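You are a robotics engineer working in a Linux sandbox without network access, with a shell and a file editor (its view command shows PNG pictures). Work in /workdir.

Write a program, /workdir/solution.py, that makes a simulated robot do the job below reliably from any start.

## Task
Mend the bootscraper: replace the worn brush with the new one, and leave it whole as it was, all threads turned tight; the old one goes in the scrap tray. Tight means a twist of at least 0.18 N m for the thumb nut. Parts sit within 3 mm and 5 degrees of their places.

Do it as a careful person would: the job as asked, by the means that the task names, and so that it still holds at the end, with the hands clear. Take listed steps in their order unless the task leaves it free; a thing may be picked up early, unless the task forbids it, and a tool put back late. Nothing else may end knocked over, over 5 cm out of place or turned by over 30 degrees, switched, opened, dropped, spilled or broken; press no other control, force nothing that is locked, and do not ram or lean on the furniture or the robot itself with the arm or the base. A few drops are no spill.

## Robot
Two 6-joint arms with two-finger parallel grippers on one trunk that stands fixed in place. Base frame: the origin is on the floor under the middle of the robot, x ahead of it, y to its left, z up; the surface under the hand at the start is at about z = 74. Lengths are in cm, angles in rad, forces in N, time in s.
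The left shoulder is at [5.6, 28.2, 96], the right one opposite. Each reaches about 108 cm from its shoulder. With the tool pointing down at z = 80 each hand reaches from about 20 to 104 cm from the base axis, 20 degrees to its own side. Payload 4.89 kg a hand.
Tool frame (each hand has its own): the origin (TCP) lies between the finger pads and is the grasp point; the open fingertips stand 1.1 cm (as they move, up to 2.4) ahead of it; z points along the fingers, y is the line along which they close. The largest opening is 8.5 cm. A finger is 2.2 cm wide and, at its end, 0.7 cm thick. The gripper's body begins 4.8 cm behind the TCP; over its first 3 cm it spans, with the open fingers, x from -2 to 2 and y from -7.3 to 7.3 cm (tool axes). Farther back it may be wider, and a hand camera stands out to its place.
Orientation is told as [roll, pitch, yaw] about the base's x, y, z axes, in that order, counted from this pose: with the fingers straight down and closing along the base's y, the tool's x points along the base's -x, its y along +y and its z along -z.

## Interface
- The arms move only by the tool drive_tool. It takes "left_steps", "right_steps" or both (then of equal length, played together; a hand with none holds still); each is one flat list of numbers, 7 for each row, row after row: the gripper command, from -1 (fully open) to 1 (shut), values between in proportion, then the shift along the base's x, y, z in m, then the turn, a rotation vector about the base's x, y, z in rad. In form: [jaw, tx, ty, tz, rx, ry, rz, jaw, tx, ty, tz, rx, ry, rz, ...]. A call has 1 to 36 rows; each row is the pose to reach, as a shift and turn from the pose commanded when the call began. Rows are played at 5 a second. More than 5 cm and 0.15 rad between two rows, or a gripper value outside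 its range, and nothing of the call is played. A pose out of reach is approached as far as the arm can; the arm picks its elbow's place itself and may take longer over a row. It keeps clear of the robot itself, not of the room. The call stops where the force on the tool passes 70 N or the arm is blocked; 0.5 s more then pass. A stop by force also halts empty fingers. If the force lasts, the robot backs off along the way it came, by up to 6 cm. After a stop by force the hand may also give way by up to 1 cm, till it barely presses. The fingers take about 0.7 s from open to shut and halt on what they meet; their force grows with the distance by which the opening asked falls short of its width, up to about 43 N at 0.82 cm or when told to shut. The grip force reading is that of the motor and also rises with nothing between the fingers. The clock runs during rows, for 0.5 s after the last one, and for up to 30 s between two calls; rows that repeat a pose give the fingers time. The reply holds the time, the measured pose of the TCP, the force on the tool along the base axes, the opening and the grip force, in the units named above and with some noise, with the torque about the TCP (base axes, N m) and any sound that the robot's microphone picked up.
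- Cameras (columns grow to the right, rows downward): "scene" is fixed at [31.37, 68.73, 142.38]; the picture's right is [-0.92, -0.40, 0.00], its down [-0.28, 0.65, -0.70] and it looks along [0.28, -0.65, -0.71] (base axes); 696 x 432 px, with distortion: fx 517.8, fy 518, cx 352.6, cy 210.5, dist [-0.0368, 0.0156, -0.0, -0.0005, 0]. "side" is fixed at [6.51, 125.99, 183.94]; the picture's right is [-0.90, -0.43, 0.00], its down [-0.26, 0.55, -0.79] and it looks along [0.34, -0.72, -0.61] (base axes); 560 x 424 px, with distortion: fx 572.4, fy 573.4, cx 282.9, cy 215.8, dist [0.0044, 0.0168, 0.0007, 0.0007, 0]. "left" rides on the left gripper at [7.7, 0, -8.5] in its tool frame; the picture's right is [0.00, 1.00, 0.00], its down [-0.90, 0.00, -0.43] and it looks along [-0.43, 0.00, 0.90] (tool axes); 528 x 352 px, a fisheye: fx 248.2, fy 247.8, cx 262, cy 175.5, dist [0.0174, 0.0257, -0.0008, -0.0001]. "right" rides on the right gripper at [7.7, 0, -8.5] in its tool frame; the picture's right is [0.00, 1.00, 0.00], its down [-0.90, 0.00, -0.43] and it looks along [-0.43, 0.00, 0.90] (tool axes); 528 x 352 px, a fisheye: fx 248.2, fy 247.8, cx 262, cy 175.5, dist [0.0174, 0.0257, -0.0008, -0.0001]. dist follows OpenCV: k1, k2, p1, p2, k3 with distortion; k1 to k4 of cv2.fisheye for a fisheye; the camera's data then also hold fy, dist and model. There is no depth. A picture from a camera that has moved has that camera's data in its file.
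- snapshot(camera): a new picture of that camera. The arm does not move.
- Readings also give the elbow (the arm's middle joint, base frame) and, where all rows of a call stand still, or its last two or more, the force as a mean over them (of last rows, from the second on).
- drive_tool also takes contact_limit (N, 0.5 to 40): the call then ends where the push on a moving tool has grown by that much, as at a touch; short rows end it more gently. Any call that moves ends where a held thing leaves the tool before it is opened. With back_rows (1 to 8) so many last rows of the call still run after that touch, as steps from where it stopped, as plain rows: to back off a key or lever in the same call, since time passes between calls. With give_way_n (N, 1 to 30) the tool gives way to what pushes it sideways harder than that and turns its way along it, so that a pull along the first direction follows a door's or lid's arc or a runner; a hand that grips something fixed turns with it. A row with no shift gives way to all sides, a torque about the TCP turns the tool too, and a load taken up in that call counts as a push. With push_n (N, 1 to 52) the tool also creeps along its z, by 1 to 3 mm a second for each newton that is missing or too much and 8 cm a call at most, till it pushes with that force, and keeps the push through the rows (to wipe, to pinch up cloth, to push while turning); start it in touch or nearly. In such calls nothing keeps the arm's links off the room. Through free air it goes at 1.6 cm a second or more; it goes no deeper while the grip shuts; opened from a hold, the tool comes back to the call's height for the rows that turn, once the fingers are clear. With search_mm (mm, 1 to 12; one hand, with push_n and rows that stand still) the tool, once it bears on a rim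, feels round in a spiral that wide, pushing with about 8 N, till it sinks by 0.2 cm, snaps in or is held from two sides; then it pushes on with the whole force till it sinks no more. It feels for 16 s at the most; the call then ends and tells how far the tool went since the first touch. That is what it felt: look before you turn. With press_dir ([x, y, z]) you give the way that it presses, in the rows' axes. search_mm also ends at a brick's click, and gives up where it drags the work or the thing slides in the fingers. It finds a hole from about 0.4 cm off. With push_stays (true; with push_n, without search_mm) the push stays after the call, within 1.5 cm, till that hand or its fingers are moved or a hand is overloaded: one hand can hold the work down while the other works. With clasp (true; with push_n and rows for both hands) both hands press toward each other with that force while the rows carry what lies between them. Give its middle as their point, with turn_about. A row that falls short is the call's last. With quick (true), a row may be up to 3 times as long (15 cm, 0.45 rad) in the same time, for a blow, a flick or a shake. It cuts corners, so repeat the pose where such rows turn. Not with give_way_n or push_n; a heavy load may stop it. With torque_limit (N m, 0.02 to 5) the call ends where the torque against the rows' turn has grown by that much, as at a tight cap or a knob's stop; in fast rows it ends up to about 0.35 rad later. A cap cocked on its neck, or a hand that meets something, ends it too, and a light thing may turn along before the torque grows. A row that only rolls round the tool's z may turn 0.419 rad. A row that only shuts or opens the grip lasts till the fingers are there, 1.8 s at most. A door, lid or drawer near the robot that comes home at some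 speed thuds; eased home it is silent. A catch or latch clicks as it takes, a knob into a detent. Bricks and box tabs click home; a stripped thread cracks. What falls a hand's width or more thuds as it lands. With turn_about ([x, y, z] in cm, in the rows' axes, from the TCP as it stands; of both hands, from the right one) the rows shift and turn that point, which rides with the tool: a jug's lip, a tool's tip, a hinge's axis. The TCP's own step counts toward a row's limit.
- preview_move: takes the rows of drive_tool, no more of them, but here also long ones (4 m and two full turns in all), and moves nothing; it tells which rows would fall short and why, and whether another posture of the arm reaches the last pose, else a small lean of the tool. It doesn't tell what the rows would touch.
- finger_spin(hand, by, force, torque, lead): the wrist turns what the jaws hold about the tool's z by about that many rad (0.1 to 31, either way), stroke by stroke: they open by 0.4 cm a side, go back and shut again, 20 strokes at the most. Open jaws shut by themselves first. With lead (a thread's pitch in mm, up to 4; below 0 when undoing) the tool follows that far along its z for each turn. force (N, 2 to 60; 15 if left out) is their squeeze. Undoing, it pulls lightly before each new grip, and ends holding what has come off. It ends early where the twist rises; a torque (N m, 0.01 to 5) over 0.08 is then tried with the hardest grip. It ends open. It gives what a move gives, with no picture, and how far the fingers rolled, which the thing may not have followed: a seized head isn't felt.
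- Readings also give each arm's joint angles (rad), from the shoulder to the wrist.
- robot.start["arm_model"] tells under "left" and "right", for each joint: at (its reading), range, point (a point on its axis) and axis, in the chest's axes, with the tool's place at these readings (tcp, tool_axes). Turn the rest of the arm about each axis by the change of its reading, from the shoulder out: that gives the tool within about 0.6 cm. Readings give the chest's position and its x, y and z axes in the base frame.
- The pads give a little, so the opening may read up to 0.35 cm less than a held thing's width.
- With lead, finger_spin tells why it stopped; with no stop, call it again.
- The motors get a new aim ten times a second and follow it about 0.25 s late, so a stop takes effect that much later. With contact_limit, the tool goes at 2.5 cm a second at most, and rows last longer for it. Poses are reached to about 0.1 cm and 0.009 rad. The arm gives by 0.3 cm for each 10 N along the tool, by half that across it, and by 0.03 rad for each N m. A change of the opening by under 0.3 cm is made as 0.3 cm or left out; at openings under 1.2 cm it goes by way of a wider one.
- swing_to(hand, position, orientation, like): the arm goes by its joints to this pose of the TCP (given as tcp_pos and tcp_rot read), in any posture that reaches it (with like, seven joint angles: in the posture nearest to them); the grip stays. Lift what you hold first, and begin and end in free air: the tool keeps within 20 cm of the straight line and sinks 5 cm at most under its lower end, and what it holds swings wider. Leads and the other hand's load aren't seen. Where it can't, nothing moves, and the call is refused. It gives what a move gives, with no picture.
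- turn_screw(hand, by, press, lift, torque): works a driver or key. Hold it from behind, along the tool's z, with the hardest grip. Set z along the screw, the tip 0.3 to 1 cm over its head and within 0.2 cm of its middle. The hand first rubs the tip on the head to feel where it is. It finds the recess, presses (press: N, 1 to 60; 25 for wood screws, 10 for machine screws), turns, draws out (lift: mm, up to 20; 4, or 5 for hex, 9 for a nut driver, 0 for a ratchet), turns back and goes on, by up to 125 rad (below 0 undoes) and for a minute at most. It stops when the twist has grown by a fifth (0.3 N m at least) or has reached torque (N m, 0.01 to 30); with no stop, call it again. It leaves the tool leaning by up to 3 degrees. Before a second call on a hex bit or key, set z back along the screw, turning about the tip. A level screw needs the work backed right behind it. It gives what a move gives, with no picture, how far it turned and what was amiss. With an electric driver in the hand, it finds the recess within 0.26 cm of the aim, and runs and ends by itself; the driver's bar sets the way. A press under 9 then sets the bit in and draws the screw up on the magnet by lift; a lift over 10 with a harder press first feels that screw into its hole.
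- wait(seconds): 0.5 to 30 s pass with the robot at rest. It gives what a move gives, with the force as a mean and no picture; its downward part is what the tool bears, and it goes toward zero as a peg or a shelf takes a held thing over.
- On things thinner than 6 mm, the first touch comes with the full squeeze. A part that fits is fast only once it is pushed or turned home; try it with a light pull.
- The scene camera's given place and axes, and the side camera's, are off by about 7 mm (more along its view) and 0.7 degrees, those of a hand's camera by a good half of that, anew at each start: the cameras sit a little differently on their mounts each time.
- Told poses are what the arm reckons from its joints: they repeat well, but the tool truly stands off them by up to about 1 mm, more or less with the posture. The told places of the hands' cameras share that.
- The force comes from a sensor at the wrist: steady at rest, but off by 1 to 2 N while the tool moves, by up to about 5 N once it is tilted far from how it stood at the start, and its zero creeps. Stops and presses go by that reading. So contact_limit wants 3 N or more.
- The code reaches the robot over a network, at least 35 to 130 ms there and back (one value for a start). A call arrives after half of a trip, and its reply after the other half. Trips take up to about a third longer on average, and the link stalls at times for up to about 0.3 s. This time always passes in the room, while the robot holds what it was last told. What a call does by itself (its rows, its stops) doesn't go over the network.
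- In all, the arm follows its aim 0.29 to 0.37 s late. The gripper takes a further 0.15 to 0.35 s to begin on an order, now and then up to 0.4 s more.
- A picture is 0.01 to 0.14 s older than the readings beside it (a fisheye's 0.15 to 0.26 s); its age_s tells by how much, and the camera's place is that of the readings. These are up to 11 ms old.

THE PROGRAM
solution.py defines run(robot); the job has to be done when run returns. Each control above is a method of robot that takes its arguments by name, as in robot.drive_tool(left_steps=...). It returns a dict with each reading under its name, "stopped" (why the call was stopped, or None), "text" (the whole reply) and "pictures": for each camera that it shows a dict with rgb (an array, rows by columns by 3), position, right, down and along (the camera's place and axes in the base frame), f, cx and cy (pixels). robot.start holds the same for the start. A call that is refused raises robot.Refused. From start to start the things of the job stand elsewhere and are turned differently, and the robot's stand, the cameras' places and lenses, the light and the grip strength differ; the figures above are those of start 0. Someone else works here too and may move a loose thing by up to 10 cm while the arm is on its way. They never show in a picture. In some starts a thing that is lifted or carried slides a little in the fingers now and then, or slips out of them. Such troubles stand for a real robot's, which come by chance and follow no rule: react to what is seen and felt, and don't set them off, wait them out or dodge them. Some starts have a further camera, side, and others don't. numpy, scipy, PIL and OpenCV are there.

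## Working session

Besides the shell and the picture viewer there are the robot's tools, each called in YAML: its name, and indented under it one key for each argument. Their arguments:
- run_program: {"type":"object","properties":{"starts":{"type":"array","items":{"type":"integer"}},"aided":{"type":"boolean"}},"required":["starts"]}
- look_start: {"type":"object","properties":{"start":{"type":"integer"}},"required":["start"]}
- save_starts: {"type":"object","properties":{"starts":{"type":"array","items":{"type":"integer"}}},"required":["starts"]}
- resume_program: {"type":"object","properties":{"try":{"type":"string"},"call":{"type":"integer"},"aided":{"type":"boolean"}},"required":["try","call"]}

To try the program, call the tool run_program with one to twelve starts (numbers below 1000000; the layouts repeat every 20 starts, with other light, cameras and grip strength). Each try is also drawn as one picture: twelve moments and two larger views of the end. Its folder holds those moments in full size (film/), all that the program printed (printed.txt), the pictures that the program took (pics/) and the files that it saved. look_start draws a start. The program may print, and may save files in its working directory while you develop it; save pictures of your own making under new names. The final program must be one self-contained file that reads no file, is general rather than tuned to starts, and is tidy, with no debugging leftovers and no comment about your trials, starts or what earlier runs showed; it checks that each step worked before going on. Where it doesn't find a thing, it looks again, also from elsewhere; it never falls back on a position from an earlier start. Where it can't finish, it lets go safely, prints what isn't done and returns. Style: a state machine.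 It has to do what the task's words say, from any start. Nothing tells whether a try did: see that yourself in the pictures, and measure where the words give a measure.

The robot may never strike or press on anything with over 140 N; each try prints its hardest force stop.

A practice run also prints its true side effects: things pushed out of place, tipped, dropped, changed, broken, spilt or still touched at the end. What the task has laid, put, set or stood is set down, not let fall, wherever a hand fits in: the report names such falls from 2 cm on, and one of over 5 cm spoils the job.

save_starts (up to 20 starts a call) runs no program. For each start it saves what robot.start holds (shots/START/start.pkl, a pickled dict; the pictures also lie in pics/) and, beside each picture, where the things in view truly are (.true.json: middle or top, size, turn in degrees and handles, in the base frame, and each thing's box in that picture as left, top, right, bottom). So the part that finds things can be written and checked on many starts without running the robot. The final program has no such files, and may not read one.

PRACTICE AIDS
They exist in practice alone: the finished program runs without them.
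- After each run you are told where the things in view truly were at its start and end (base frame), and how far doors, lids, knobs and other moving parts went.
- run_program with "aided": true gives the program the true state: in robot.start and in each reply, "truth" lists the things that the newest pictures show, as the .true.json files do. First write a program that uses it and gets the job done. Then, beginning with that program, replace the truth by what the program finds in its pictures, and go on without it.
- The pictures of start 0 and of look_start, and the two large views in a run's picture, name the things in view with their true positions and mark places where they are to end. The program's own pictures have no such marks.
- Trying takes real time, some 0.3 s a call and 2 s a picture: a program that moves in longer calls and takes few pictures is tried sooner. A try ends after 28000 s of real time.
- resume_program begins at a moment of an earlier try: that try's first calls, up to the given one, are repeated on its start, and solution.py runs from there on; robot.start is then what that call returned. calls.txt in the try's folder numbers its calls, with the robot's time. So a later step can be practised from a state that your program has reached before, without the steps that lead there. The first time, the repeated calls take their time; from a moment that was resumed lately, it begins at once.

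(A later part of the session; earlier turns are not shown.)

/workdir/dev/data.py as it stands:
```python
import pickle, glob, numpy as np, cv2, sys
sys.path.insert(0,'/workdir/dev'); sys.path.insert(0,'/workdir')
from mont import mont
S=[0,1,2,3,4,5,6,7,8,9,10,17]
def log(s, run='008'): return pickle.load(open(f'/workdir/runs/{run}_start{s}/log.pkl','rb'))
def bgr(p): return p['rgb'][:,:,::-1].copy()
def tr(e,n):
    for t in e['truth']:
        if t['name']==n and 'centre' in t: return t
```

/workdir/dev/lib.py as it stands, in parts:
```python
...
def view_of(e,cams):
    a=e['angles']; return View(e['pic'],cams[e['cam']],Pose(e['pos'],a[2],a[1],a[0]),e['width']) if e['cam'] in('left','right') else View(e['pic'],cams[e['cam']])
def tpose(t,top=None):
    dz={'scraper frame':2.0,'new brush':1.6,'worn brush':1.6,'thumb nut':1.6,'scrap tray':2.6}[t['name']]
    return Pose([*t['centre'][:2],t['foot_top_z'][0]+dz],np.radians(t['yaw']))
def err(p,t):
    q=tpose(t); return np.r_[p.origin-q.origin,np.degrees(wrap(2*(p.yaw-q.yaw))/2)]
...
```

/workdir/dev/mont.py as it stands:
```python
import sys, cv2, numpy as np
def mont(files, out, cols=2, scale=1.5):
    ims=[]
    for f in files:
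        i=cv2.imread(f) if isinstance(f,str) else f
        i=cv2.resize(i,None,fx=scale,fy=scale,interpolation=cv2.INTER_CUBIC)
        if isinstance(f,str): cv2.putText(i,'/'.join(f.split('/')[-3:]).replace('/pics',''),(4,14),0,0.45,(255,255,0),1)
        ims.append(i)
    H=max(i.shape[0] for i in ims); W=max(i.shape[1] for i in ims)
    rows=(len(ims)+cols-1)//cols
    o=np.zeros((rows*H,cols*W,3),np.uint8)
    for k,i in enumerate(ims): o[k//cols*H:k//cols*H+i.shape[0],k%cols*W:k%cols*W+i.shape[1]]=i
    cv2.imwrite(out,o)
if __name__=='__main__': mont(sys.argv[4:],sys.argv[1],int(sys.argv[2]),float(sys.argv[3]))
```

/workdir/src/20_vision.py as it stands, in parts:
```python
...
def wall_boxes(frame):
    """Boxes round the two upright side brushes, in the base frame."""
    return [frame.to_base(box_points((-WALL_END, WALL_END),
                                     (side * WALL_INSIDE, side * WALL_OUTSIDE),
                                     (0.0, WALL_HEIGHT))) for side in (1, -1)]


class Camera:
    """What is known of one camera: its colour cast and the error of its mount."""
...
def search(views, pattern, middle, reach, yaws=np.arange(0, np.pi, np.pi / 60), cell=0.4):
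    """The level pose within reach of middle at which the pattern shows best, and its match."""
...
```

```bash
cd /workdir && ls -la . src dev runs && cat src/10_base.py
```

```text
.:
total 48
drwxr-xr-x  9 agent agent 4096 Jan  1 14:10 .
drwxr-xr-x 22 root  root  4096 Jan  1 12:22 ..
drwxr-xr-x  2 agent agent 4096 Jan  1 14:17 dev
drwxr-xr-x  2 agent agent 4096 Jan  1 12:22 pics
drwxr-xr-x 20 agent agent 4096 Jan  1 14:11 runs
drwxr-xr-x 22 agent agent 4096 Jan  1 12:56 shots
-rw-r--r--  1 agent agent 6483 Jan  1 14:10 solution.py
drwxr-xr-x  2 agent agent 4096 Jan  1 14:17 src
drwxr-xr-x  3 agent agent 4096 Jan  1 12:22 start0
drwxr-xr-x  2 agent agent 4096 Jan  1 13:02 v

dev:
total 72
drwxr-xr-x 2 agent agent 4096 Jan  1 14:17 .
drwxr-xr-x 9 agent agent 4096 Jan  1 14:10 ..
-rw-r--r-- 1 agent agent 3029 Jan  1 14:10 arm0.py
-rw-r--r-- 1 agent agent 2747 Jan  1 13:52 base.py
-rw-r--r-- 1 agent agent 1128 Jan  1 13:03 cam.py
-rw-r--r-- 1 agent agent  389 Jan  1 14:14 data.py
-rw-r--r-- 1 agent agent 1652 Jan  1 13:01 e1.py
-rw-r--r-- 1 agent agent 1144 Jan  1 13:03 e2.py
-rw-r--r-- 1 agent agent 2543 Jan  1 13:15 e3.py
-rw-r--r-- 1 agent agent 1174 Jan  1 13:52 e4.py
-rw-r--r-- 1 agent agent 1577 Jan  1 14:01 e5.py
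-rw-r--r-- 1 agent agent 3454 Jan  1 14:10 e6.py
-rw-r--r-- 1 agent agent 1047 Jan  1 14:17 lib.py
-rw-r--r-- 1 agent agent  727 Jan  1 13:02 mont.py
-rw-r--r-- 1 agent agent  565 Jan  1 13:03 t1.py
-rw-r--r-- 1 agent agent 1094 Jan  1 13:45 t2.py
-rw-r--r-- 1 agent agent 2067 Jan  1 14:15 t3.py
-rw-r--r-- 1 agent agent  892 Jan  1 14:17 t4.py

runs:
total 80
drwxr-xr-x 20 agent agent 4096 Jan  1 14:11 .
drwxr-xr-x  9 agent agent 4096 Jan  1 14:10 ..
drwxr-xr-x  4 agent agent 4096 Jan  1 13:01 002_start0
drwxr-xr-x  4 agent agent 4096 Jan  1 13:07 003_start0
drwxr-xr-x  4 agent agent 4096 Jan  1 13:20 004_start0
drwxr-xr-x  4 agent agent 4096 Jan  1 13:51 005_start0
drwxr-xr-x  4 agent agent 4096 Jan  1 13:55 006_start0
drwxr-xr-x  4 agent agent 4096 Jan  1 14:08 007_start0
drwxr-xr-x  4 agent agent 4096 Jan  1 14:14 008_start0
drwxr-xr-x  4 agent agent 4096 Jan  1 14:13 008_start1
drwxr-xr-x  4 agent agent 4096 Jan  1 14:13 008_start10
drwxr-xr-x  4 agent agent 4096 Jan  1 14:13 008_start17
drwxr-xr-x  4 agent agent 4096 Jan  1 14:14 008_start2
drwxr-xr-x  4 agent agent 4096 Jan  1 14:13 008_start3
drwxr-xr-x  4 agent agent 4096 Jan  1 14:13 008_start4
drwxr-xr-x  4 agent agent 4096 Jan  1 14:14 008_start5
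drwxr-xr-x  4 agent agent 4096 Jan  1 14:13 008_start6
drwxr-xr-x  4 agent agent 4096 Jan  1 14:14 008_start7
drwxr-xr-x  4 agent agent 4096 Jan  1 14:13 008_start8
drwxr-xr-x  4 agent agent 4096 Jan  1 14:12 008_start9

src:
total 28
drwxr-xr-x 2 agent agent  4096 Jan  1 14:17 .
drwxr-xr-x 9 agent agent  4096 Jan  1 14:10 ..
-rw-r--r-- 1 agent agent  3131 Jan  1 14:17 10_base.py
-rw-r--r-- 1 agent agent 15366 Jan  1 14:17 20_vision.py
"""Mend the bootscraper: swap its worn brush for the new one.

A state machine. The hand cameras find the parts by their colours and
outlines, and calibrate their own mounts on the scraper's board. Every state
checks its result and names the next state. Lengths are in cm, angles in rad.
"""
import cv2
import numpy as np
from scipy.optimize import least_squares
from scipy.spatial.transform import Rotation

# The kit's measures.
TABLE_Z = 74.0
MAT = 0.6
BOARD_LENGTH, BOARD_WIDTH, BOARD_HEIGHT = 30.0, 18.0, 2.0
WALL_END, WALL_INSIDE, WALL_OUTSIDE, WALL_HEIGHT = 6.3, 4.6, 8.6, 8.5
HOLE_AT, HOLE_RADIUS = 11.5, 0.475
STUD_HEIGHT = 2.7
BRUSH_LENGTH, BRUSH_WIDTH, BRUSH_BACK = 26.0, 4.0, 1.6
BRISTLE_END, BRISTLE_HEIGHT = 7.0, 2.4
NUT_RADIUS, NUT_BORE, NUT_HEIGHT = 1.38, 0.45, 1.6
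TRAY_LENGTH, TRAY_WIDTH, TRAY_HEIGHT, TRAY_FLOOR = 29.0, 10.5, 2.6, 0.4
THREAD_PITCH_MM = 1.25

# The hand's measures.
CAMERA_IN_TOOL = np.array([7.7, 0.0, -8.5])
TOOL_DOWN = np.diag([-1.0, 1.0, -1.0])
FULL_OPENING = 8.51

UP = np.array([0.0, 0.0, 1.0])


def wrap(angle):
    return (angle + np.pi) % (2 * np.pi) - np.pi


def heading(yaw):
    return np.array([np.cos(yaw), np.sin(yaw), 0.0])


def turn(angles):
    """The rotation matrix of [roll, pitch, yaw]."""
    return Rotation.from_euler("xyz", angles).as_matrix()


def ramp(value, zero, one):
    return np.clip((value - zero) / (one - zero), 0.0, 1.0)


def at_height(point, z):
    return np.array([point[0], point[1], z])


def apart(a, b):
    """The distance between two points, seen from above."""
    return float(np.hypot(a[0] - b[0], a[1] - b[1]))


def fingertip(opening):
    """How far the fingertips stand ahead of the TCP."""
    return float(np.interp(opening, [0, 2.9, 4.25, 5.9, 8.5],
                           [2.37, 2.34, 2.18, 1.88, 1.05]))


class Pose:
    """A thing's place: the middle of its top face, and its roll, pitch and yaw."""

    def __init__(self, origin, yaw=0.0, pitch=0.0, roll=0.0):
        self.origin = np.array(origin, float)
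        self.yaw, self.pitch, self.roll = float(yaw), float(pitch), float(roll)
        self.axes = turn([roll, pitch, yaw])

    @classmethod
    def from_vector(cls, v):
        return cls(v[:3], v[5], v[4], v[3])

    @classmethod
    def from_axes(cls, origin, axes):
        return cls.from_vector([*origin, *Rotation.from_matrix(axes).as_euler("xyz")])

    @property
    def vector(self):
        return np.array([*self.origin, self.roll, self.pitch, self.yaw])

    @property
    def tilt(self):
        return float(np.arccos(np.clip(self.axes[2, 2], -1, 1)))

    def to_base(self, points):
        return self.origin + np.asarray(points, float) @ self.axes.T

    def to_own(self, points):
        return (np.asarray(points, float) - self.origin) @ self.axes

    def reversed(self):
        """The same place, counted from the other end."""
        return Pose(self.origin, wrap(self.yaw + np.pi), -self.pitch, -self.roll)

    def facing(self, yaw):
        """This pose or its reverse, whichever points more nearly along yaw."""
        return self if np.cos(self.yaw - yaw) >= 0 else self.reversed()
```

```bash
cd /workdir && cat src/20_vision.py
```

```text
# ---------------------------------------------------------------- pictures

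def box_points(x, y, z):
    """Points all over a box, given as three (low, high) ranges."""
    axes = [np.linspace(low, high, 5) for low, high in (x, y, z)]
    return np.stack(np.meshgrid(*axes), -1).reshape(-1, 3)


def gripper_boxes(opening):
    """Boxes round the fingers and the palm, in the tool frame."""
    tip, gap = fingertip(opening), opening / 2
    boxes = [box_points((-3.0, 3.0), (-4.0, 4.0), (-9.0, -4.8))]
    for side in (np.array([1, 1, 1]), np.array([1, -1, 1])):
        boxes += [side * box_points((-1.1, 1.1), (gap, gap + 0.8), (tip - 3.8, tip)),
                  side * box_points((-1.9, 1.9), (gap, gap + 2.8), (tip - 5.5, tip - 3.6)),
                  side * box_points((-1.9, 1.9), (gap / 2, 7.3), (-6.0, tip - 5.5))]
    return boxes


def wall_boxes(frame):
    """Boxes round the two upright side brushes, in the base frame."""
    return [frame.to_base(box_points((-WALL_END, WALL_END),
                                     (side * WALL_INSIDE, side * WALL_OUTSIDE),
                                     (0.0, WALL_HEIGHT))) for side in (1, -1)]


class Camera:
    """What is known of one camera: its colour cast and the error of its mount."""

    def __init__(self):
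        self.mount = np.zeros(6)
        self.mat_colour = None


class View:
    """One picture. For a hand camera, tool is the hand's pose and opening its opening."""

    def __init__(self, picture, camera, tool=None, opening=None):
        self.picture, self.camera, self.tool = picture, camera, tool
        self.rgb = np.asarray(picture["rgb"], np.float32)
        self.told_place = np.array(picture["position"], float)
        axes = np.array([picture[k] for k in ("right", "down", "along")], float).T
        self.told_axes = Rotation.from_matrix(axes).as_matrix()
        self.fisheye = picture.get("model") == "fisheye"
        height, width = self.rgb.shape[:2]
        self.clear = np.zeros((height, width), np.float32)
        self.clear[2:-2, 2:-2] = 1
        if self.fisheye:
            rows, columns = np.mgrid[:height, :width]
            self.clear[np.hypot(columns - width / 2, rows - height / 2) > 0.52 * width] = 0
        if tool is not None:
            self.clear *= self.unhidden([tool.to_base(box @ TOOL_DOWN)
                                         for box in gripper_boxes(opening)], 8)
        self.colours = self._classify()

    def place(self, mount=None):
        mount = self.camera.mount if mount is None else mount
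        return self.told_place + self.told_axes @ mount[:3]

    def project(self, points, mount=None):
        """The pixels of points in the base frame."""
        mount = self.camera.mount if mount is None else mount
        axes = self.told_axes @ Rotation.from_rotvec(mount[3:]).as_matrix()
        x, y, z = np.moveaxis((points - self.place(mount)) @ axes, -1, 0)
        pic = self.picture
        k = pic.get("dist", np.zeros(5))
        if self.fisheye:
            radius = np.hypot(x, y) + 1e-9
            angle = np.arctan2(radius, z)
            scale = angle * np.polyval([k[3], k[2], k[1], k[0], 1], angle ** 2) / radius
            x, y = x * scale, y * scale
        else:
            x, y = (np.clip(c / np.maximum(z, 1e-3), -1.5, 1.5) for c in (x, y))
            r2 = x * x + y * y
            scale = np.polyval([k[4], k[1], k[0], 1], r2)
            x, y = (x * scale + 2 * k[2] * x * y + k[3] * (r2 + 2 * x * x),
                    y * scale + 2 * k[3] * x * y + k[2] * (r2 + 2 * y * y))
        return np.stack([pic["f"] * x + pic["cx"], pic.get("fy", pic["f"]) * y + pic["cy"]], -1)

    def unhidden(self, boxes, margin):
        """A mask that is 0 where the boxes show, widened by margin pixels."""
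        mask = np.ones(self.rgb.shape[:2], np.uint8)
        for box in boxes:
            hull = cv2.convexHull(np.clip(self.project(box), -2000, 2000).astype(np.int32))
            cv2.fillConvexPoly(mask, hull, 0)
            cv2.polylines(mask, [hull], True, 0, 2 * margin)
        return mask.astype(np.float32)

    def _classify(self):
        """For each colour of the kit, how well each pixel has it; the mat sets the white point."""
        logs = np.log(cv2.GaussianBlur(self.rgb, (0, 0), 1.0) + 8)
        redness, yellowness = logs[..., 0] - logs[..., 1], logs[..., 1] - logs[..., 2]
        usable = (logs[..., 1] > np.log(58)) & (yellowness > -0.12) & (yellowness < 0.24)
        green = usable & (redness < -0.02) & (self.clear > 0)
        if green.sum() > 1500:
            green &= redness < np.percentile(redness[green], 20) + 0.05
            self.camera.mat_colour = np.median(logs[green], 0)
        mat = self.camera.mat_colour
        if mat is None:
            mat = np.log([115.0, 135.0, 122.0])
        a = redness - (mat[0] - mat[1])
        b = yellowness - (mat[1] - mat[2])
        light = logs[..., 1] - mat[1]
        warm = ramp(a, 0.26, 0.34) * ramp(a, 0.75, 0.6) * ramp(b, 0.04, 0.11) * ramp(b, 0.52, 0.4)
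        grey = ramp(a, 0.08, 0.16) * ramp(a, 0.42, 0.32) * ramp(np.abs(b), 0.18, 0.1)
        yellow = ramp(b, 0.38, 0.55) * ramp(a, 0.8, 0.6)
        glare = ramp(self.rgb[..., :2].min(-1), 228, 245)
        return {"red": ramp(a, 0.55, 0.8),
                "warm": warm,
                "wood": warm * ramp(light, -0.05, 0.2),
                "yellow": yellow,
                "brass": np.maximum(yellow, glare),
                "grey": grey * ramp(light, -0.8, -0.5) * ramp(light, 0.45, 0.25),
                "dark": ramp(light, -0.3, -0.65) * ramp(a, 0.6, 0.45),
                "mat": ramp(a, 0.17, 0.1) * ramp(np.abs(b), 0.2, 0.12) * ramp(light, -0.9, -0.6)}


def sample(image, pixels):
    """The image's values at an array of pixels, 0 outside it."""
    pixels = np.asarray(pixels, np.float32)
    grid = pixels.reshape(len(pixels), -1, 2)
    values = cv2.remap(image, grid[..., 0].copy(), grid[..., 1].copy(), cv2.INTER_LINEAR)
    return values.reshape(pixels.shape[:-1] + image.shape[2:])


# ------------------------------------------------- finding things by colour
# A pattern is a list of patches: (colour, height over the top face, points).
# A colour with "not " before it must be missing there.

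UNSEEN = 0.35


def grid(us, vs):
    return np.array([(u, v) for u in us for v in vs], float)


def ring(radius, count):
    angles = np.arange(count) * 2 * np.pi / count
    return radius * np.stack([np.cos(angles), np.sin(angles)], -1)


def both_ends(colour, height, points):
    return [(colour, height, points), (colour, height, -points)]


def brush_pattern(bristles, back):
    return [(bristles, 2.0, grid((-6, -4, -2, 0, 2, 4, 6), (-0.9, 0.9))),
            *both_ends("not " + bristles, 2.0, grid((-5, -2.5, 0, 2.5, 5), (3.8,))),
            *both_ends(back, 0.0, grid((9.5, 10.4, 12.4), (-1.2, 1.2))),
            ("not " + back, 0.0, np.vstack([grid((-12, -10, 10, 12), (-3.2, 3.2)),
                                            grid((-14, 14), (-1, 0, 1))]))]


FRAME_PATTERN = [*both_ends("red", 7.9, grid((-5, -2.5, 0, 2.5, 5), (5.8,))),
                 *both_ends("warm", 0.0, grid((10, 12, 14.2), (-8.2, -4, 4, 8.2))),
                 ("not warm", 0.0, np.vstack([grid((-16, 16), (-7, -3, 3, 7)),
                                              grid((-14, -11, 11, 14), (-10, 10))]))]
TRAY_PATTERN = [*both_ends("yellow", -0.5, grid((2, 6, 10, 13.6), (-4.3, -3.2, 3.2, 4.3))),
                *both_ends("not yellow", -0.5, grid((-12, -6, 0, 6, 12), (6.6,))),
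                *both_ends("not yellow", -0.5, grid((15.8,), (-3, 0, 3)))]
NEW_BRUSH_PATTERN = brush_pattern("red", "wood")
WORN_BRUSH_PATTERN = brush_pattern("dark", "grey")
NUT_PATTERN = [("brass", 0.0, ring(0.95, 10)),
               *both_ends("not brass", 0.0, ring(2.3, 12)[:6])]


def colour_at(views, colour, points):
    """How well the points (rows, columns, 3) show a colour, over all views that see them."""
    total, weight = 0.01 * UNSEEN, 0.01
    for view in views:
        pixels = view.project(points)
        seen = sample(view.clear, pixels)
        value = sample(view.colours[colour.split()[-1]].astype(np.float32), pixels)
        total = total + seen * (1 - value if colour.startswith("not ") else value)
        weight = weight + seen
    return (total / weight).astype(np.float32)


def match(views, pattern, pose):
    """How well the pattern shows at this pose, from 0 to 1."""
    parts = [colour_at(views, colour, pose.to_base([[(*p, height) for p in points]])).mean()
             for colour, height, points in pattern]
    return float(np.prod(parts) ** (1 / len(parts)))


def search(views, pattern, middle, reach, yaws=np.arange(0, np.pi, np.pi / 60), cell=0.4):
    """The level pose within reach of middle at which the pattern shows best, and its match."""
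    inner = int(reach / cell)
    border = int(max(np.linalg.norm(p, axis=1).max() for _, _, p in pattern) / cell) + 2
    offsets = np.arange(-inner - border, inner + border + 1) * cell
    plane = np.stack([*np.meshgrid(offsets, offsets, indexing="ij"),
                      np.zeros((len(offsets),) * 2)], -1) + middle
    maps = {key: cv2.GaussianBlur(colour_at(views, key[0], plane + key[1] * UP), (0, 0), 0.6)
            for key in {patch[:2] for patch in pattern}}
    size, best, best_pose = 2 * inner + 1, -1.0, None
    for yaw in yaws:
        score = np.ones((size, size), np.float32)
        for colour, height, points in pattern:
            cells = np.rint(points @ turn([0, 0, yaw])[:2, :2].T / cell).astype(int) + border
            score *= sum(maps[colour, height][i:i + size, j:j + size] for i, j in cells) / len(cells)
        score = cv2.GaussianBlur(score, (0, 0), 0.8)
        i, j = np.unravel_index(score.argmax(), score.shape)
        if score[i, j] > best:
            best, best_pose = score[i, j], Pose(plane[i + border, j + border], yaw)
    return best_pose, match(views, pattern, best_pose)


# ------------------------------------------------ measuring things by edges
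# An outline is an array of rows [point, outward direction] in the thing's own frame.

def straight_edge(start, end, outward, spacing):
    count = int(np.hypot(*np.subtract(end, start)) / spacing) + 1
    return np.array([(*p, 0, *outward, 0) for p in np.linspace(start, end, count)], float)


def round_edge(middle, radius, count, outward):
    return np.array([(*(middle + radius * d), 0, *(outward * d), 0) for d in ring(1, count)])


def end_outline(length, width, start, corner, spacing):
    """The end of a rectangle's outline, from start on along x and without its corners."""
    x, y = length / 2, width / 2
    return np.vstack([straight_edge((x, corner - y), (x, y - corner), (1, 0), spacing),
                      straight_edge((start, y), (x - corner, y), (0, 1), spacing),
                      straight_edge((start, -y), (x - corner, -y), (0, -1), spacing)])


def with_other_end(outline):
    return np.vstack([outline, outline * [-1, -1, 1, -1, -1, 1]])


BOARD_OUTLINE = with_other_end(end_outline(BOARD_LENGTH, BOARD_WIDTH, 7.0, 0.8, 0.4))
TRAY_OUTLINE = with_other_end(end_outline(TRAY_LENGTH, TRAY_WIDTH, 0.5, 1.5, 0.8))
BRUSH_END_OUTLINE = np.vstack([end_outline(BRUSH_LENGTH, BRUSH_WIDTH, 8.0, 0.35, 0.22),
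                               round_edge((HOLE_AT, 0), HOLE_RADIUS, 24, -1)])
BRUSH_OUTLINE = with_other_end(BRUSH_END_OUTLINE)
NUT_OUTLINE = np.vstack([round_edge((0, 0), NUT_RADIUS, 40, 1),
                         round_edge((0, 0), NUT_BORE, 20, -1)])


def find_edges(view, mask, outline, pose, mount, span):
    """Look across the outline for colour steps, up to span cm away.

    Gives the outline's points, the pixels of their steps, the directions
    across them, their weights, and how many points were in view.
    """
    points, outward = pose.to_base(outline[:, :3]), outline[:, 3:] @ pose.axes.T
    pixels = view.project(points, mount)
    along = view.project(points + 0.05 * np.cross(pose.axes[:, 2], outward), mount) - pixels
    along /= np.linalg.norm(along, axis=1, keepdims=True) + 1e-9
    across = along[:, ::-1] * [1, -1]
    to_camera = view.place(mount) - points
    distance = np.linalg.norm(to_camera, axis=1)
    spans = np.maximum(span * view.picture["f"] / distance, 1.5)
    steps = np.arange(-np.ceil(spans.max()) - 4, np.ceil(spans.max()) + 4.1, 0.5)
    lines = pixels[:, None] + steps[:, None] * across[:, None]
    profile = sum(sample(view.rgb, lines + shift * along[:, None]) for shift in (-1, 0, 1)) / 3
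    profile = cv2.GaussianBlur(profile, (9, 1), 1.2)
    slope = np.linalg.norm(np.gradient(profile, 0.5, axis=1), axis=2)
    peak = np.zeros_like(slope, bool)
    peak[:, 1:-1] = (slope[:, 1:-1] >= slope[:, :-2]) & (slope[:, 1:-1] > slope[:, 2:])
    merit = slope * peak * (np.abs(steps) <= spans[:, None]) * np.exp(-(steps / spans[:, None]) ** 2)
    rows, best = np.arange(len(points)), np.clip(merit.argmax(1), 1, len(steps) - 2)
    before, top, after = (slope[rows, best + k] for k in (-1, 0, 1))
    shift = steps[best] + 0.25 * (before - after) / np.minimum(before - 2 * top + after, -1e-6)
    in_view = sample(mask, pixels) > 0.99
    found = in_view & (merit[rows, best] > 0) & (top > 3)
    # An edge whose side face shows has a second step close by, and counts less.
    side_shows = np.sum(to_camera * outward, axis=1) > 0
    weight = ramp(top, 0, 12) * np.where(side_shows, 0.4, 1.0)
    steps_at = pixels + shift[:, None] * across
    return outline[found, :3], steps_at[found], across[found], weight[found], int(in_view.sum())


FREE = (3.0, 3.0, 3.0, 0.3, 0.3, 0.3)
LEVEL = (3.0, 3.0, 3.0, 1e-4, 1e-4, 0.3)
FLAT = (3.0, 3.0, 1e-3, 1e-4, 1e-4, 0.3)
MOUNT_SLACK = np.array([0.4, 0.4, 0.4, 0.008, 0.008, 0.008])


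def fit(views, outline, guess, slack, spans=(0.7, 0.35, 0.15, 0.08), boxes=(), calibrate=False):
    """Lay the outline on the views' edges; slack tells how far each part of the pose may stray.

    With calibrate, the mount of the views' camera is fitted too. Gives the
    pose, the mount, and the share of the visible outline that lies on an edge.
    """
    masks = [view.clear * view.unhidden(boxes, 3) for view in views]
    expected = np.r_[guess.vector, np.zeros(6 if calibrate else 0)]
    scales = np.r_[slack, MOUNT_SLACK][:len(expected)]
    state = np.r_[guess.vector, views[0].camera.mount][:len(expected)]

    def unpack(x):
        return Pose.from_vector(x), x[6:] if calibrate else None

    def misses(x):
        pose, mount = unpack(x)
        return np.concatenate([
            np.sum((view.project(pose.to_base(points), mount) - pixels) * across, axis=1)
            for view, (points, pixels, across, _, _) in zip(views, edges)])

    def costs(x):
        miss = misses(x)
        softened = np.sign(miss) * softness * np.sqrt(np.log1p((miss / softness) ** 2))
        return np.r_[softened * weights / 0.5, (x - expected) / scales]

    for span in spans:
        edges = [find_edges(view, mask, outline, *unpack(state), span)
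                 for view, mask in zip(views, masks)]
        weights = np.concatenate([e[3] for e in edges])
        if len(weights) < 12:
            return guess, None, 0.0
        softness = max(0.5, 4 * span)
        state = least_squares(costs, state, x_scale=scales, max_nfev=20).x
    return (*unpack(state), float(np.sum(np.abs(misses(state)) < 1.0) / sum(e[4] for e in edges)))
```

```bash
cd /workdir && cat dev/lib.py && cat dev/arm0.py && cat dev/e6.py && cat dev/t4.py
```

```text
import sys,glob,time; sys.path.insert(0,'/workdir/dev')
from data import *
for f in sorted(glob.glob('/workdir/src/*.py')): exec(compile(open(f).read(),f,'exec'))
np.set_printoptions(precision=3,suppress=True,linewidth=200)
def view_of(e,cams):
    a=e['angles']; return View(e['pic'],cams[e['cam']],Pose(e['pos'],a[2],a[1],a[0]),e['width']) if e['cam'] in('left','right') else View(e['pic'],cams[e['cam']])
def tpose(t,top=None):
    dz={'scraper frame':2.0,'new brush':1.6,'worn brush':1.6,'thumb nut':1.6,'scrap tray':2.6}[t['name']]
    return Pose([*t['centre'][:2],t['foot_top_z'][0]+dz],np.radians(t['yaw']))
def err(p,t):
    q=tpose(t); return np.r_[p.origin-q.origin,np.degrees(wrap(2*(p.yaw-q.yaw))/2)]
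def draw(v,outline,pose,sc=2):
    im=cv2.resize((v.rgb*(0.5+0.5*v.clear[...,None]))[...,::-1].astype(np.uint8),None,fx=sc,fy=sc,interpolation=cv2.INTER_CUBIC)
    for x,y in v.project(pose.to_base(outline[:,:3])):
        if abs(x)<2000 and abs(y)<2000: cv2.circle(im,(int((x+.5)*sc),int((y+.5)*sc)),1,(255,255,0),-1)
    return im
import numpy as np, cv2, pickle
from scipy.spatial.transform import Rotation
UP = np.array([0.0, 0.0, 1.0])
TOOL_DOWN = np.diag([-1.0, 1.0, -1.0])
def wrap(a): return (a + np.pi) % (2 * np.pi) - np.pi
def heading(a): return np.array([np.cos(a), np.sin(a), 0.0])
def euler(a): return Rotation.from_euler('xyz', a).as_matrix()
LOG=[]
class Arm:
    def __init__(s, robot, name, state):
        s.robot, s.name, s.state, s.jaw = robot, name, state, -1.0
        s.base = np.array(robot.start['arm_model'][name]['point'][0][:2]) if 'arm_model' in robot.start else np.array([6, 42 if name=='left' else -42.])
    def read(s, k): return s.state[s.name + '_' + k]
    @property
    def pos(s): return np.array(s.read('tcp_pos'), float)
    def azimuth(s, p):
        d = np.asarray(p[:2]) - s.base
        return np.arctan2(d[1], d[0]) + np.sign(s.base[1]) * np.arcsin(min(1, 13.3 / np.hypot(*d)))
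    def unwrap(s, p, yaw):
        a = s.azimuth(p); return a + wrap(yaw - a)
    @property
    def angles(s):
        r = np.array(s.read('tcp_rot'), float); r[2] = s.unwrap(s.pos, r[2]); return r
    def call(s, rows, **kw):
        flat = [float(x) for r in rows for x in (s.jaw, *(np.asarray(r[0]) / 100), *r[1])]
        rep = s.robot.drive_tool(**{s.name + '_steps': flat}, **kw); s.state.update(rep)
        if rep['stopped']: print('   STOP', s.name, rep['clock'], rep['stopped'][:200], s.pos, s.read('force'), s.read('gripper_width'))
        return rep['stopped']
    def go(s, p, yaw=None, pitch=0.0, step=4.0, turn=0.13, rest=0, **kw):
        p0, a0 = s.pos, s.angles; p = np.asarray(p, float)
        a1 = np.array([0, pitch, a0[2] if yaw is None else s.unwrap(p, yaw)])
        n = int(max(1, np.ceil(max(np.linalg.norm(p - p0) / step, np.linalg.norm(a1 - a0) / turn))))
        path = [(p0 + (p - p0) * t, euler(a0 + (a1 - a0) * t)) for t in [i / n for i in range(n + 1)] + [1] * rest]
        for k in range(0, len(path) - 1, 22):
            q, Q = path[k]
            stop = s.call([(x - q, Rotation.from_matrix(X @ Q.T).as_rotvec()) for x, X in path[k + 1:k + 23]], **kw)
            if stop: return stop
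    def exact(s, p, yaw, pitch=0.0):
        for k in range(3):
            d = np.asarray(p) - s.pos; w = Rotation.from_matrix(euler([0, pitch, yaw]) @ euler(s.angles).T).as_rotvec()
            print('   exact', k, np.round(d, 3), np.round(w, 4))
            if np.linalg.norm(d[:2]) < 0.025 and abs(d[2]) < 0.06 and np.abs(w).max() < 0.002: break
            s.call([(d + 0.3 * UP, w), (d, w)])
    def grip(s, width=None):
        s.jaw = 1.0 if width is None else max(-1.0, 1 - width / 4.255)
        return s.call([(np.zeros(3), np.zeros(3))] * 2)
    def look(s, tag, cam=None):
        rep = s.robot.snapshot(camera=cam or s.name); pic = rep['pictures'][cam or s.name]
        s.state['truth'] = rep.get('truth', [])
        LOG.append(dict(tag=tag, cam=cam or s.name, pic=pic, truth=s.state['truth'], pos=s.pos, angles=s.angles, width=s.read('gripper_width'), clock=s.state['clock']))
        return pic
def run(robot):
    st = dict(robot.start); L, R = Arm(robot,'left',st), Arm(robot,'right',st)
    K = {}
    def upd(show=()):
        for t in st['truth']:
            if 'centre' in t:
                o=K.get(t['name'])
                if o and t['name'] not in show and (np.linalg.norm(np.subtract(o['centre'],t['centre']))>0.3): print('MOVED', st['clock'], t['name'], o['centre'], o['yaw'], t['centre'], t['yaw'])
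                K[t['name']] = t
                if t['name'] in show: print('  T', st['clock'], t['name'], t['centre'], t['yaw'], t['tilt'])
    def P(n): return np.array(K[n]['centre'])*[1,1,0], np.radians(K[n]['yaw'])
    upd()
    try:
        def calib(A):
            c, y = P('scraper frame'); u = heading(y)
            ac = min((y+np.pi/2, y-np.pi/2), key=lambda a: abs(wrap(a-A.azimuth(c))))
            for tag, cam, yaw, pitch in (('over', c-5*heading(ac)+112*UP, ac, 0), ('tilt', c+100*UP, ac, 0.44), ('plus', c-10*u+100*UP, y, 0), ('across', c-6*heading(ac)+98*UP, ac, 0), ('minus', c+10*u+100*UP, y+np.pi, 0)):
                p = cam - euler([0,pitch,yaw]) @ TOOL_DOWN @ [7.7,0,-8.5]
                A.go(p, yaw, pitch, rest=1); A.look(tag); upd()
        R.go([50,-45,108],0); 
        L.go(L.pos*[1,1,0]+106*UP); calib(L)
        c, y = P('scraper frame'); u = heading(y)
        L.go(c-8.8*u+91*UP, y, rest=1); L.grip(6); L.go(c-8.8*u+83*UP, y, rest=1); L.look('worn_near'); upd()
        L.go(c-8.8*u+95*UP)
        t, ty = P('scrap tray'); ty = min((ty, ty+np.pi), key=lambda a: abs(wrap(a)))
        L.go(t+100*UP, y, rest=1); L.look('tray'); upd()
        L.go([50,45,108],0); calib(R)
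        c, y = P('scraper frame'); u = heading(y)
        R.go(c+11.5*u+91*UP, y+np.pi); R.grip(4.5); R.go(c+11.5*u+84*UP, rest=1); R.look('nut_near'); upd(); R.go(c+11.5*u+95*UP); R.grip(8.5)
        for rep in range(2):
            b, by = P('new brush'); by = min((by, by+np.pi), key=lambda a: abs(wrap(a-0.8)))
            R.go(b-3*heading(by)+99*UP, by, rest=1); R.look('brush_high'); upd()
            for k in range(3):
                b, by = P('new brush'); by = min((by, by+np.pi), key=lambda a: abs(wrap(a-0.8)))
                g = b-8.8*heading(by); z=K['new brush']['foot_top_z'][0]
                R.go(g+90*UP, by); R.grip(6.5); R.go(g+83*UP, by, rest=1); R.look('brush_near'); upd()
                if np.linalg.norm(P('new brush')[0]-b)<0.2: break
            R.go(g+(z+2.5)*UP, step=1, contact_limit=8); R.grip(); R.look('held0'); upd(['new brush'])
            R.go(g+82*UP, step=1.5, rest=1); R.look('held1'); upd(['new brush']); print(R.pos, R.read('gripper_width'), R.read('finger_force'))
            if R.read('gripper_width')<3: break
            R.go(g+89.5*UP, step=2); R.go(c+8.8*u+89.5*UP, y+np.pi, step=2.5, turn=0.1); R.go(c+8.8*u+85*UP, step=2); R.exact(c+8.8*u+85*UP, y+np.pi)
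            R.look('held_frame'); upd(['new brush']); print(R.pos, R.read('gripper_width'))
            if R.read('gripper_width')<3: break
            R.go(c+8.8*u+89.5*UP, step=2); R.go(g+89.5*UP, by, step=2.5, turn=0.1); R.go(g+80*UP, step=2, rest=1); R.look('held2'); upd(['new brush']); print(R.pos, R.read('gripper_width'))
            if R.read('gripper_width')<3: break
            R.go(g+(z+2.4)*UP, step=0.4, contact_limit=4); R.grip(6.5); R.go(g+90*UP)
        R.grip(8.5); R.go(R.pos*[1,1,0]+100*UP, rest=1); R.look('end'); upd(['new brush'])
    finally:
        pickle.dump(LOG, open('log.pkl','wb'))
import sys; sys.path.insert(0,'dev')
from lib import *
import pickle
for s in range(20):
    d=pickle.load(open(f'shots/{s}/start.pkl','rb')); import json
    T={}
    for f in glob.glob(f'shots/{s}/pics/*.true.json'):
        for t in json.load(open(f))['things']:
            if 'centre' in t: T[t['name']]=t
    V={c:(View(p,Camera(),Pose(d[c+'_tcp_pos']),8.5) if c in('left','right') else View(p,Camera())) for c,p in d['pictures'].items()}
    out=[]; t0=time.time()
    for cams in (('left','right'),('scene',),('side',)):
        for n,pat,z in (('scraper frame',FRAME_PATTERN,76.6),('new brush',NEW_BRUSH_PATTERN,76.2),('scrap tray',TRAY_PATTERN,77.2)):
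            p,m=search([V[c] for c in cams],pat,np.array([65,0,z]),50,cell=0.5)
            e=err(p,T[n]); out.append('%.2f:%4.1f,%3.0f'%(m,np.hypot(*e[:2]),e[3]))
        out.append('|')
    print(s,*out,round(time.time()-t0,1))
```

```bash
cd /workdir && cat dev/data.py && cat > dev/t5.py <<'EOF'
import sys; sys.path.insert(0,'dev')
from lib import *
import pickle
CAL={}
for s in S:
    L=log(s)
    cams={'left':Camera(),'right':Camera()}
    for hand in('left','right'):
        es=[e for e in L if e['cam']==hand and e['tag'] in('over','tilt','plus','across','minus')]
        t0=time.time()
        vs=[view_of(e,cams) for e in es]
        T=tr(es[-1],'scraper frame') if 0 else [t for e in es for t in e['truth'] if t['name']=='scraper frame'][-1]
        q=tpose(T)
        p,m=search(vs[:1],FRAME_PATTERN,q.origin+[2,1,0],8)
        e0=err(p,T)
        p2,mount,sh=fit(vs,BOARD_OUTLINE,p,LEVEL,spans=(1.0,0.7,0.35,0.15,0.08),boxes=wall_boxes(p),calibrate=True)
        print(s,hand,'%.2f'%m,e0[[0,1,3]],'->',err(p2,T),'mount',mount[:3],mount[3:]*1000,'%.2f'%sh,'%.1fs'%(time.time()-t0))
        CAL[s,hand]=(mount,p2.vector)
pickle.dump(CAL,open('dev/cal.pkl','wb'))
EOF
python3 dev/t5.py
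```

```text
import pickle, glob, numpy as np, cv2, sys
sys.path.insert(0,'/workdir/dev'); sys.path.insert(0,'/workdir')
from mont import mont
S=[0,1,2,3,4,5,6,7,8,9,10,17]
def log(s, run='008'): return pickle.load(open(f'/workdir/runs/{run}_start{s}/log.pkl','rb'))
def bgr(p): return p['rgb'][:,:,::-1].copy()
def tr(e,n):
    for t in e['truth']:
        if t['name']==n and 'centre' in t: return t
0 left 0.99 [ 0.  -0.2 -1. ] -> [-0.041 -0.022 -0.258 -0.36 ] mount [ 0.09  -0.096 -0.628] [-5.217 -0.047 10.736] 0.97 0.3s
0 right 0.99 [-0.4  0.2 -1. ] -> [-0.064  0.056 -0.19  -0.208] mount [-0.312  0.141  0.322] [-1.654  2.653 -1.139] 0.93 0.3s
1 left 0.98 [ 0.  -0.2  0. ] -> [-0.031  0.018 -0.371  0.346] mount [-0.198  0.253 -0.726] [ 4.663 15.739  3.061] 0.94 0.3s
1 right 0.99 [ 0.  -0.2  0. ] -> [-0.034  0.071 -0.129  0.154] mount [-0.503  0.101 -0.45 ] [ 7.315 12.557 -1.06 ] 0.94 0.3s
2 left 0.99 [-0.4 -0.2  0. ] -> [-0.028 -0.083 -0.153 -0.048] mount [0.164 0.057 0.204] [ 1.823 -0.564  3.544] 0.95 0.2s
2 right 0.99 [ 0.  -0.2  0. ] -> [-0.15  -0.151 -0.17  -0.225] mount [-0.25  -0.014 -0.07 ] [10.487  4.736  4.658] 0.92 0.2s
3 left 0.99 [ 0.  -0.2 -1. ] -> [-0.037  0.031 -0.137  0.307] mount [ 0.167  0.057 -0.841] [1.651 1.827 3.01 ] 0.93 0.2s
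3 right 0.99 [ 0.  -0.2  2. ] -> [-0.025  0.023 -0.093  0.902] mount [-0.361 -0.072 -0.314] [-7.041  8.986  0.729] 0.90 0.3s
4 left 0.99 [ 0.4 -0.2  0. ] -> [ 0.047 -0.078 -0.196  0.249] mount [ 0.216 -0.14  -0.282] [ 5.475 -0.809 -5.639] 0.93 0.2s
4 right 0.98 [-0.  -0.6  0. ] -> [ 0.074 -0.116 -0.149  0.255] mount [ 0.123  0.261 -0.11 ] [0.662 2.971 1.41 ] 0.93 0.2s
5 left 0.99 [-0.4  0.2  1. ] -> [ 0.029 -0.142 -0.819  1.183] mount [-0.331 -0.116 -0.134] [-5.957 10.471 -6.945] 0.96 0.2s
5 right 0.99 [ 0.  -0.2  1. ] -> [-0.017 -0.161 -0.635  0.22 ] mount [ 0.092  0.117 -0.119] [ 3.709 -1.955  2.461] 0.96 0.2s
6 left 0.99 [ 0.  -0.2  0. ] -> [-0.071 -0.014 -0.015  0.301] mount [-0.004 -0.18   0.163] [-1.199 -1.651 -0.657] 0.91 0.2s
6 right 0.97 [ 0.4 -0.2  0. ] -> [ 0.02  -0.07  -0.114  0.343] mount [-0.109 -0.16  -1.066] [ 3.129  2.776 -1.552] 0.93 0.3s
7 left 0.99 [-0.4 -0.2 -1. ] -> [-0.027  0.058 -0.285 -0.619] mount [ 0.111  0.095 -0.378] [-1.716  1.448 -0.162] 0.92 0.2s
7 right 0.94 [ 0. -1.  2.] -> [ 0.036  0.017 -0.181 -0.405] mount [ 0.73   0.261 -0.696] [7.89  2.286 3.988] 0.92 0.3s
8 left 0.99 [ 0.  -0.2  0. ] -> [-0.025 -0.042 -0.135 -0.01 ] mount [-0.137 -0.235  0.194] [-2.272  5.514  4.052] 0.92 0.2s
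8 right 0.98 [ 0.  -0.2  0. ] -> [-0.128  0.005 -0.197 -0.019] mount [ 0.354 -0.27  -0.067] [-4.087 -1.596 -5.921] 0.92 0.2s
9 left 0.98 [ 0.  -0.2  2. ] -> [-0.068  0.049 -0.09   0.522] mount [-0.292 -0.2   -0.55 ] [-2.013 13.036 -0.582] 0.94 0.2s
9 right 0.94 [ 0.  -0.2  2. ] -> [-0.145  0.048 -0.282  0.24 ] mount [-0.21   0.066 -0.706] [ 2.687  9.867 -1.663] 0.93 0.2s
10 left 0.99 [-0.4 -0.2  1. ] -> [-0.139 -0.04   1.696  0.44 ] mount [ 0.116  0.984 -2.183] [-1.604 -1.966 -2.567] 0.87 0.3s
10 right 0.98 [-0.4 -0.2  1. ] -> [-0.037 -0.028 -0.184  0.043] mount [ 0.297 -0.031  1.027] [-1.658 -8.244  5.002] 0.87 0.3s
17 left 0.99 [ 0.4 -0.2  1. ] -> [-0.023 -0.062 -0.191 -0.16 ] mount [ 0.128 -0.343 -0.155] [-1.674  4.545  0.817] 0.92 0.2s
17 right 0.99 [ 0.  -0.6  1. ] -> [-0.057 -0.005  0.039  0.063] mount [0.339 0.086 0.07 ] [-5.552  1.378 -1.064] 0.93 0.3s
```

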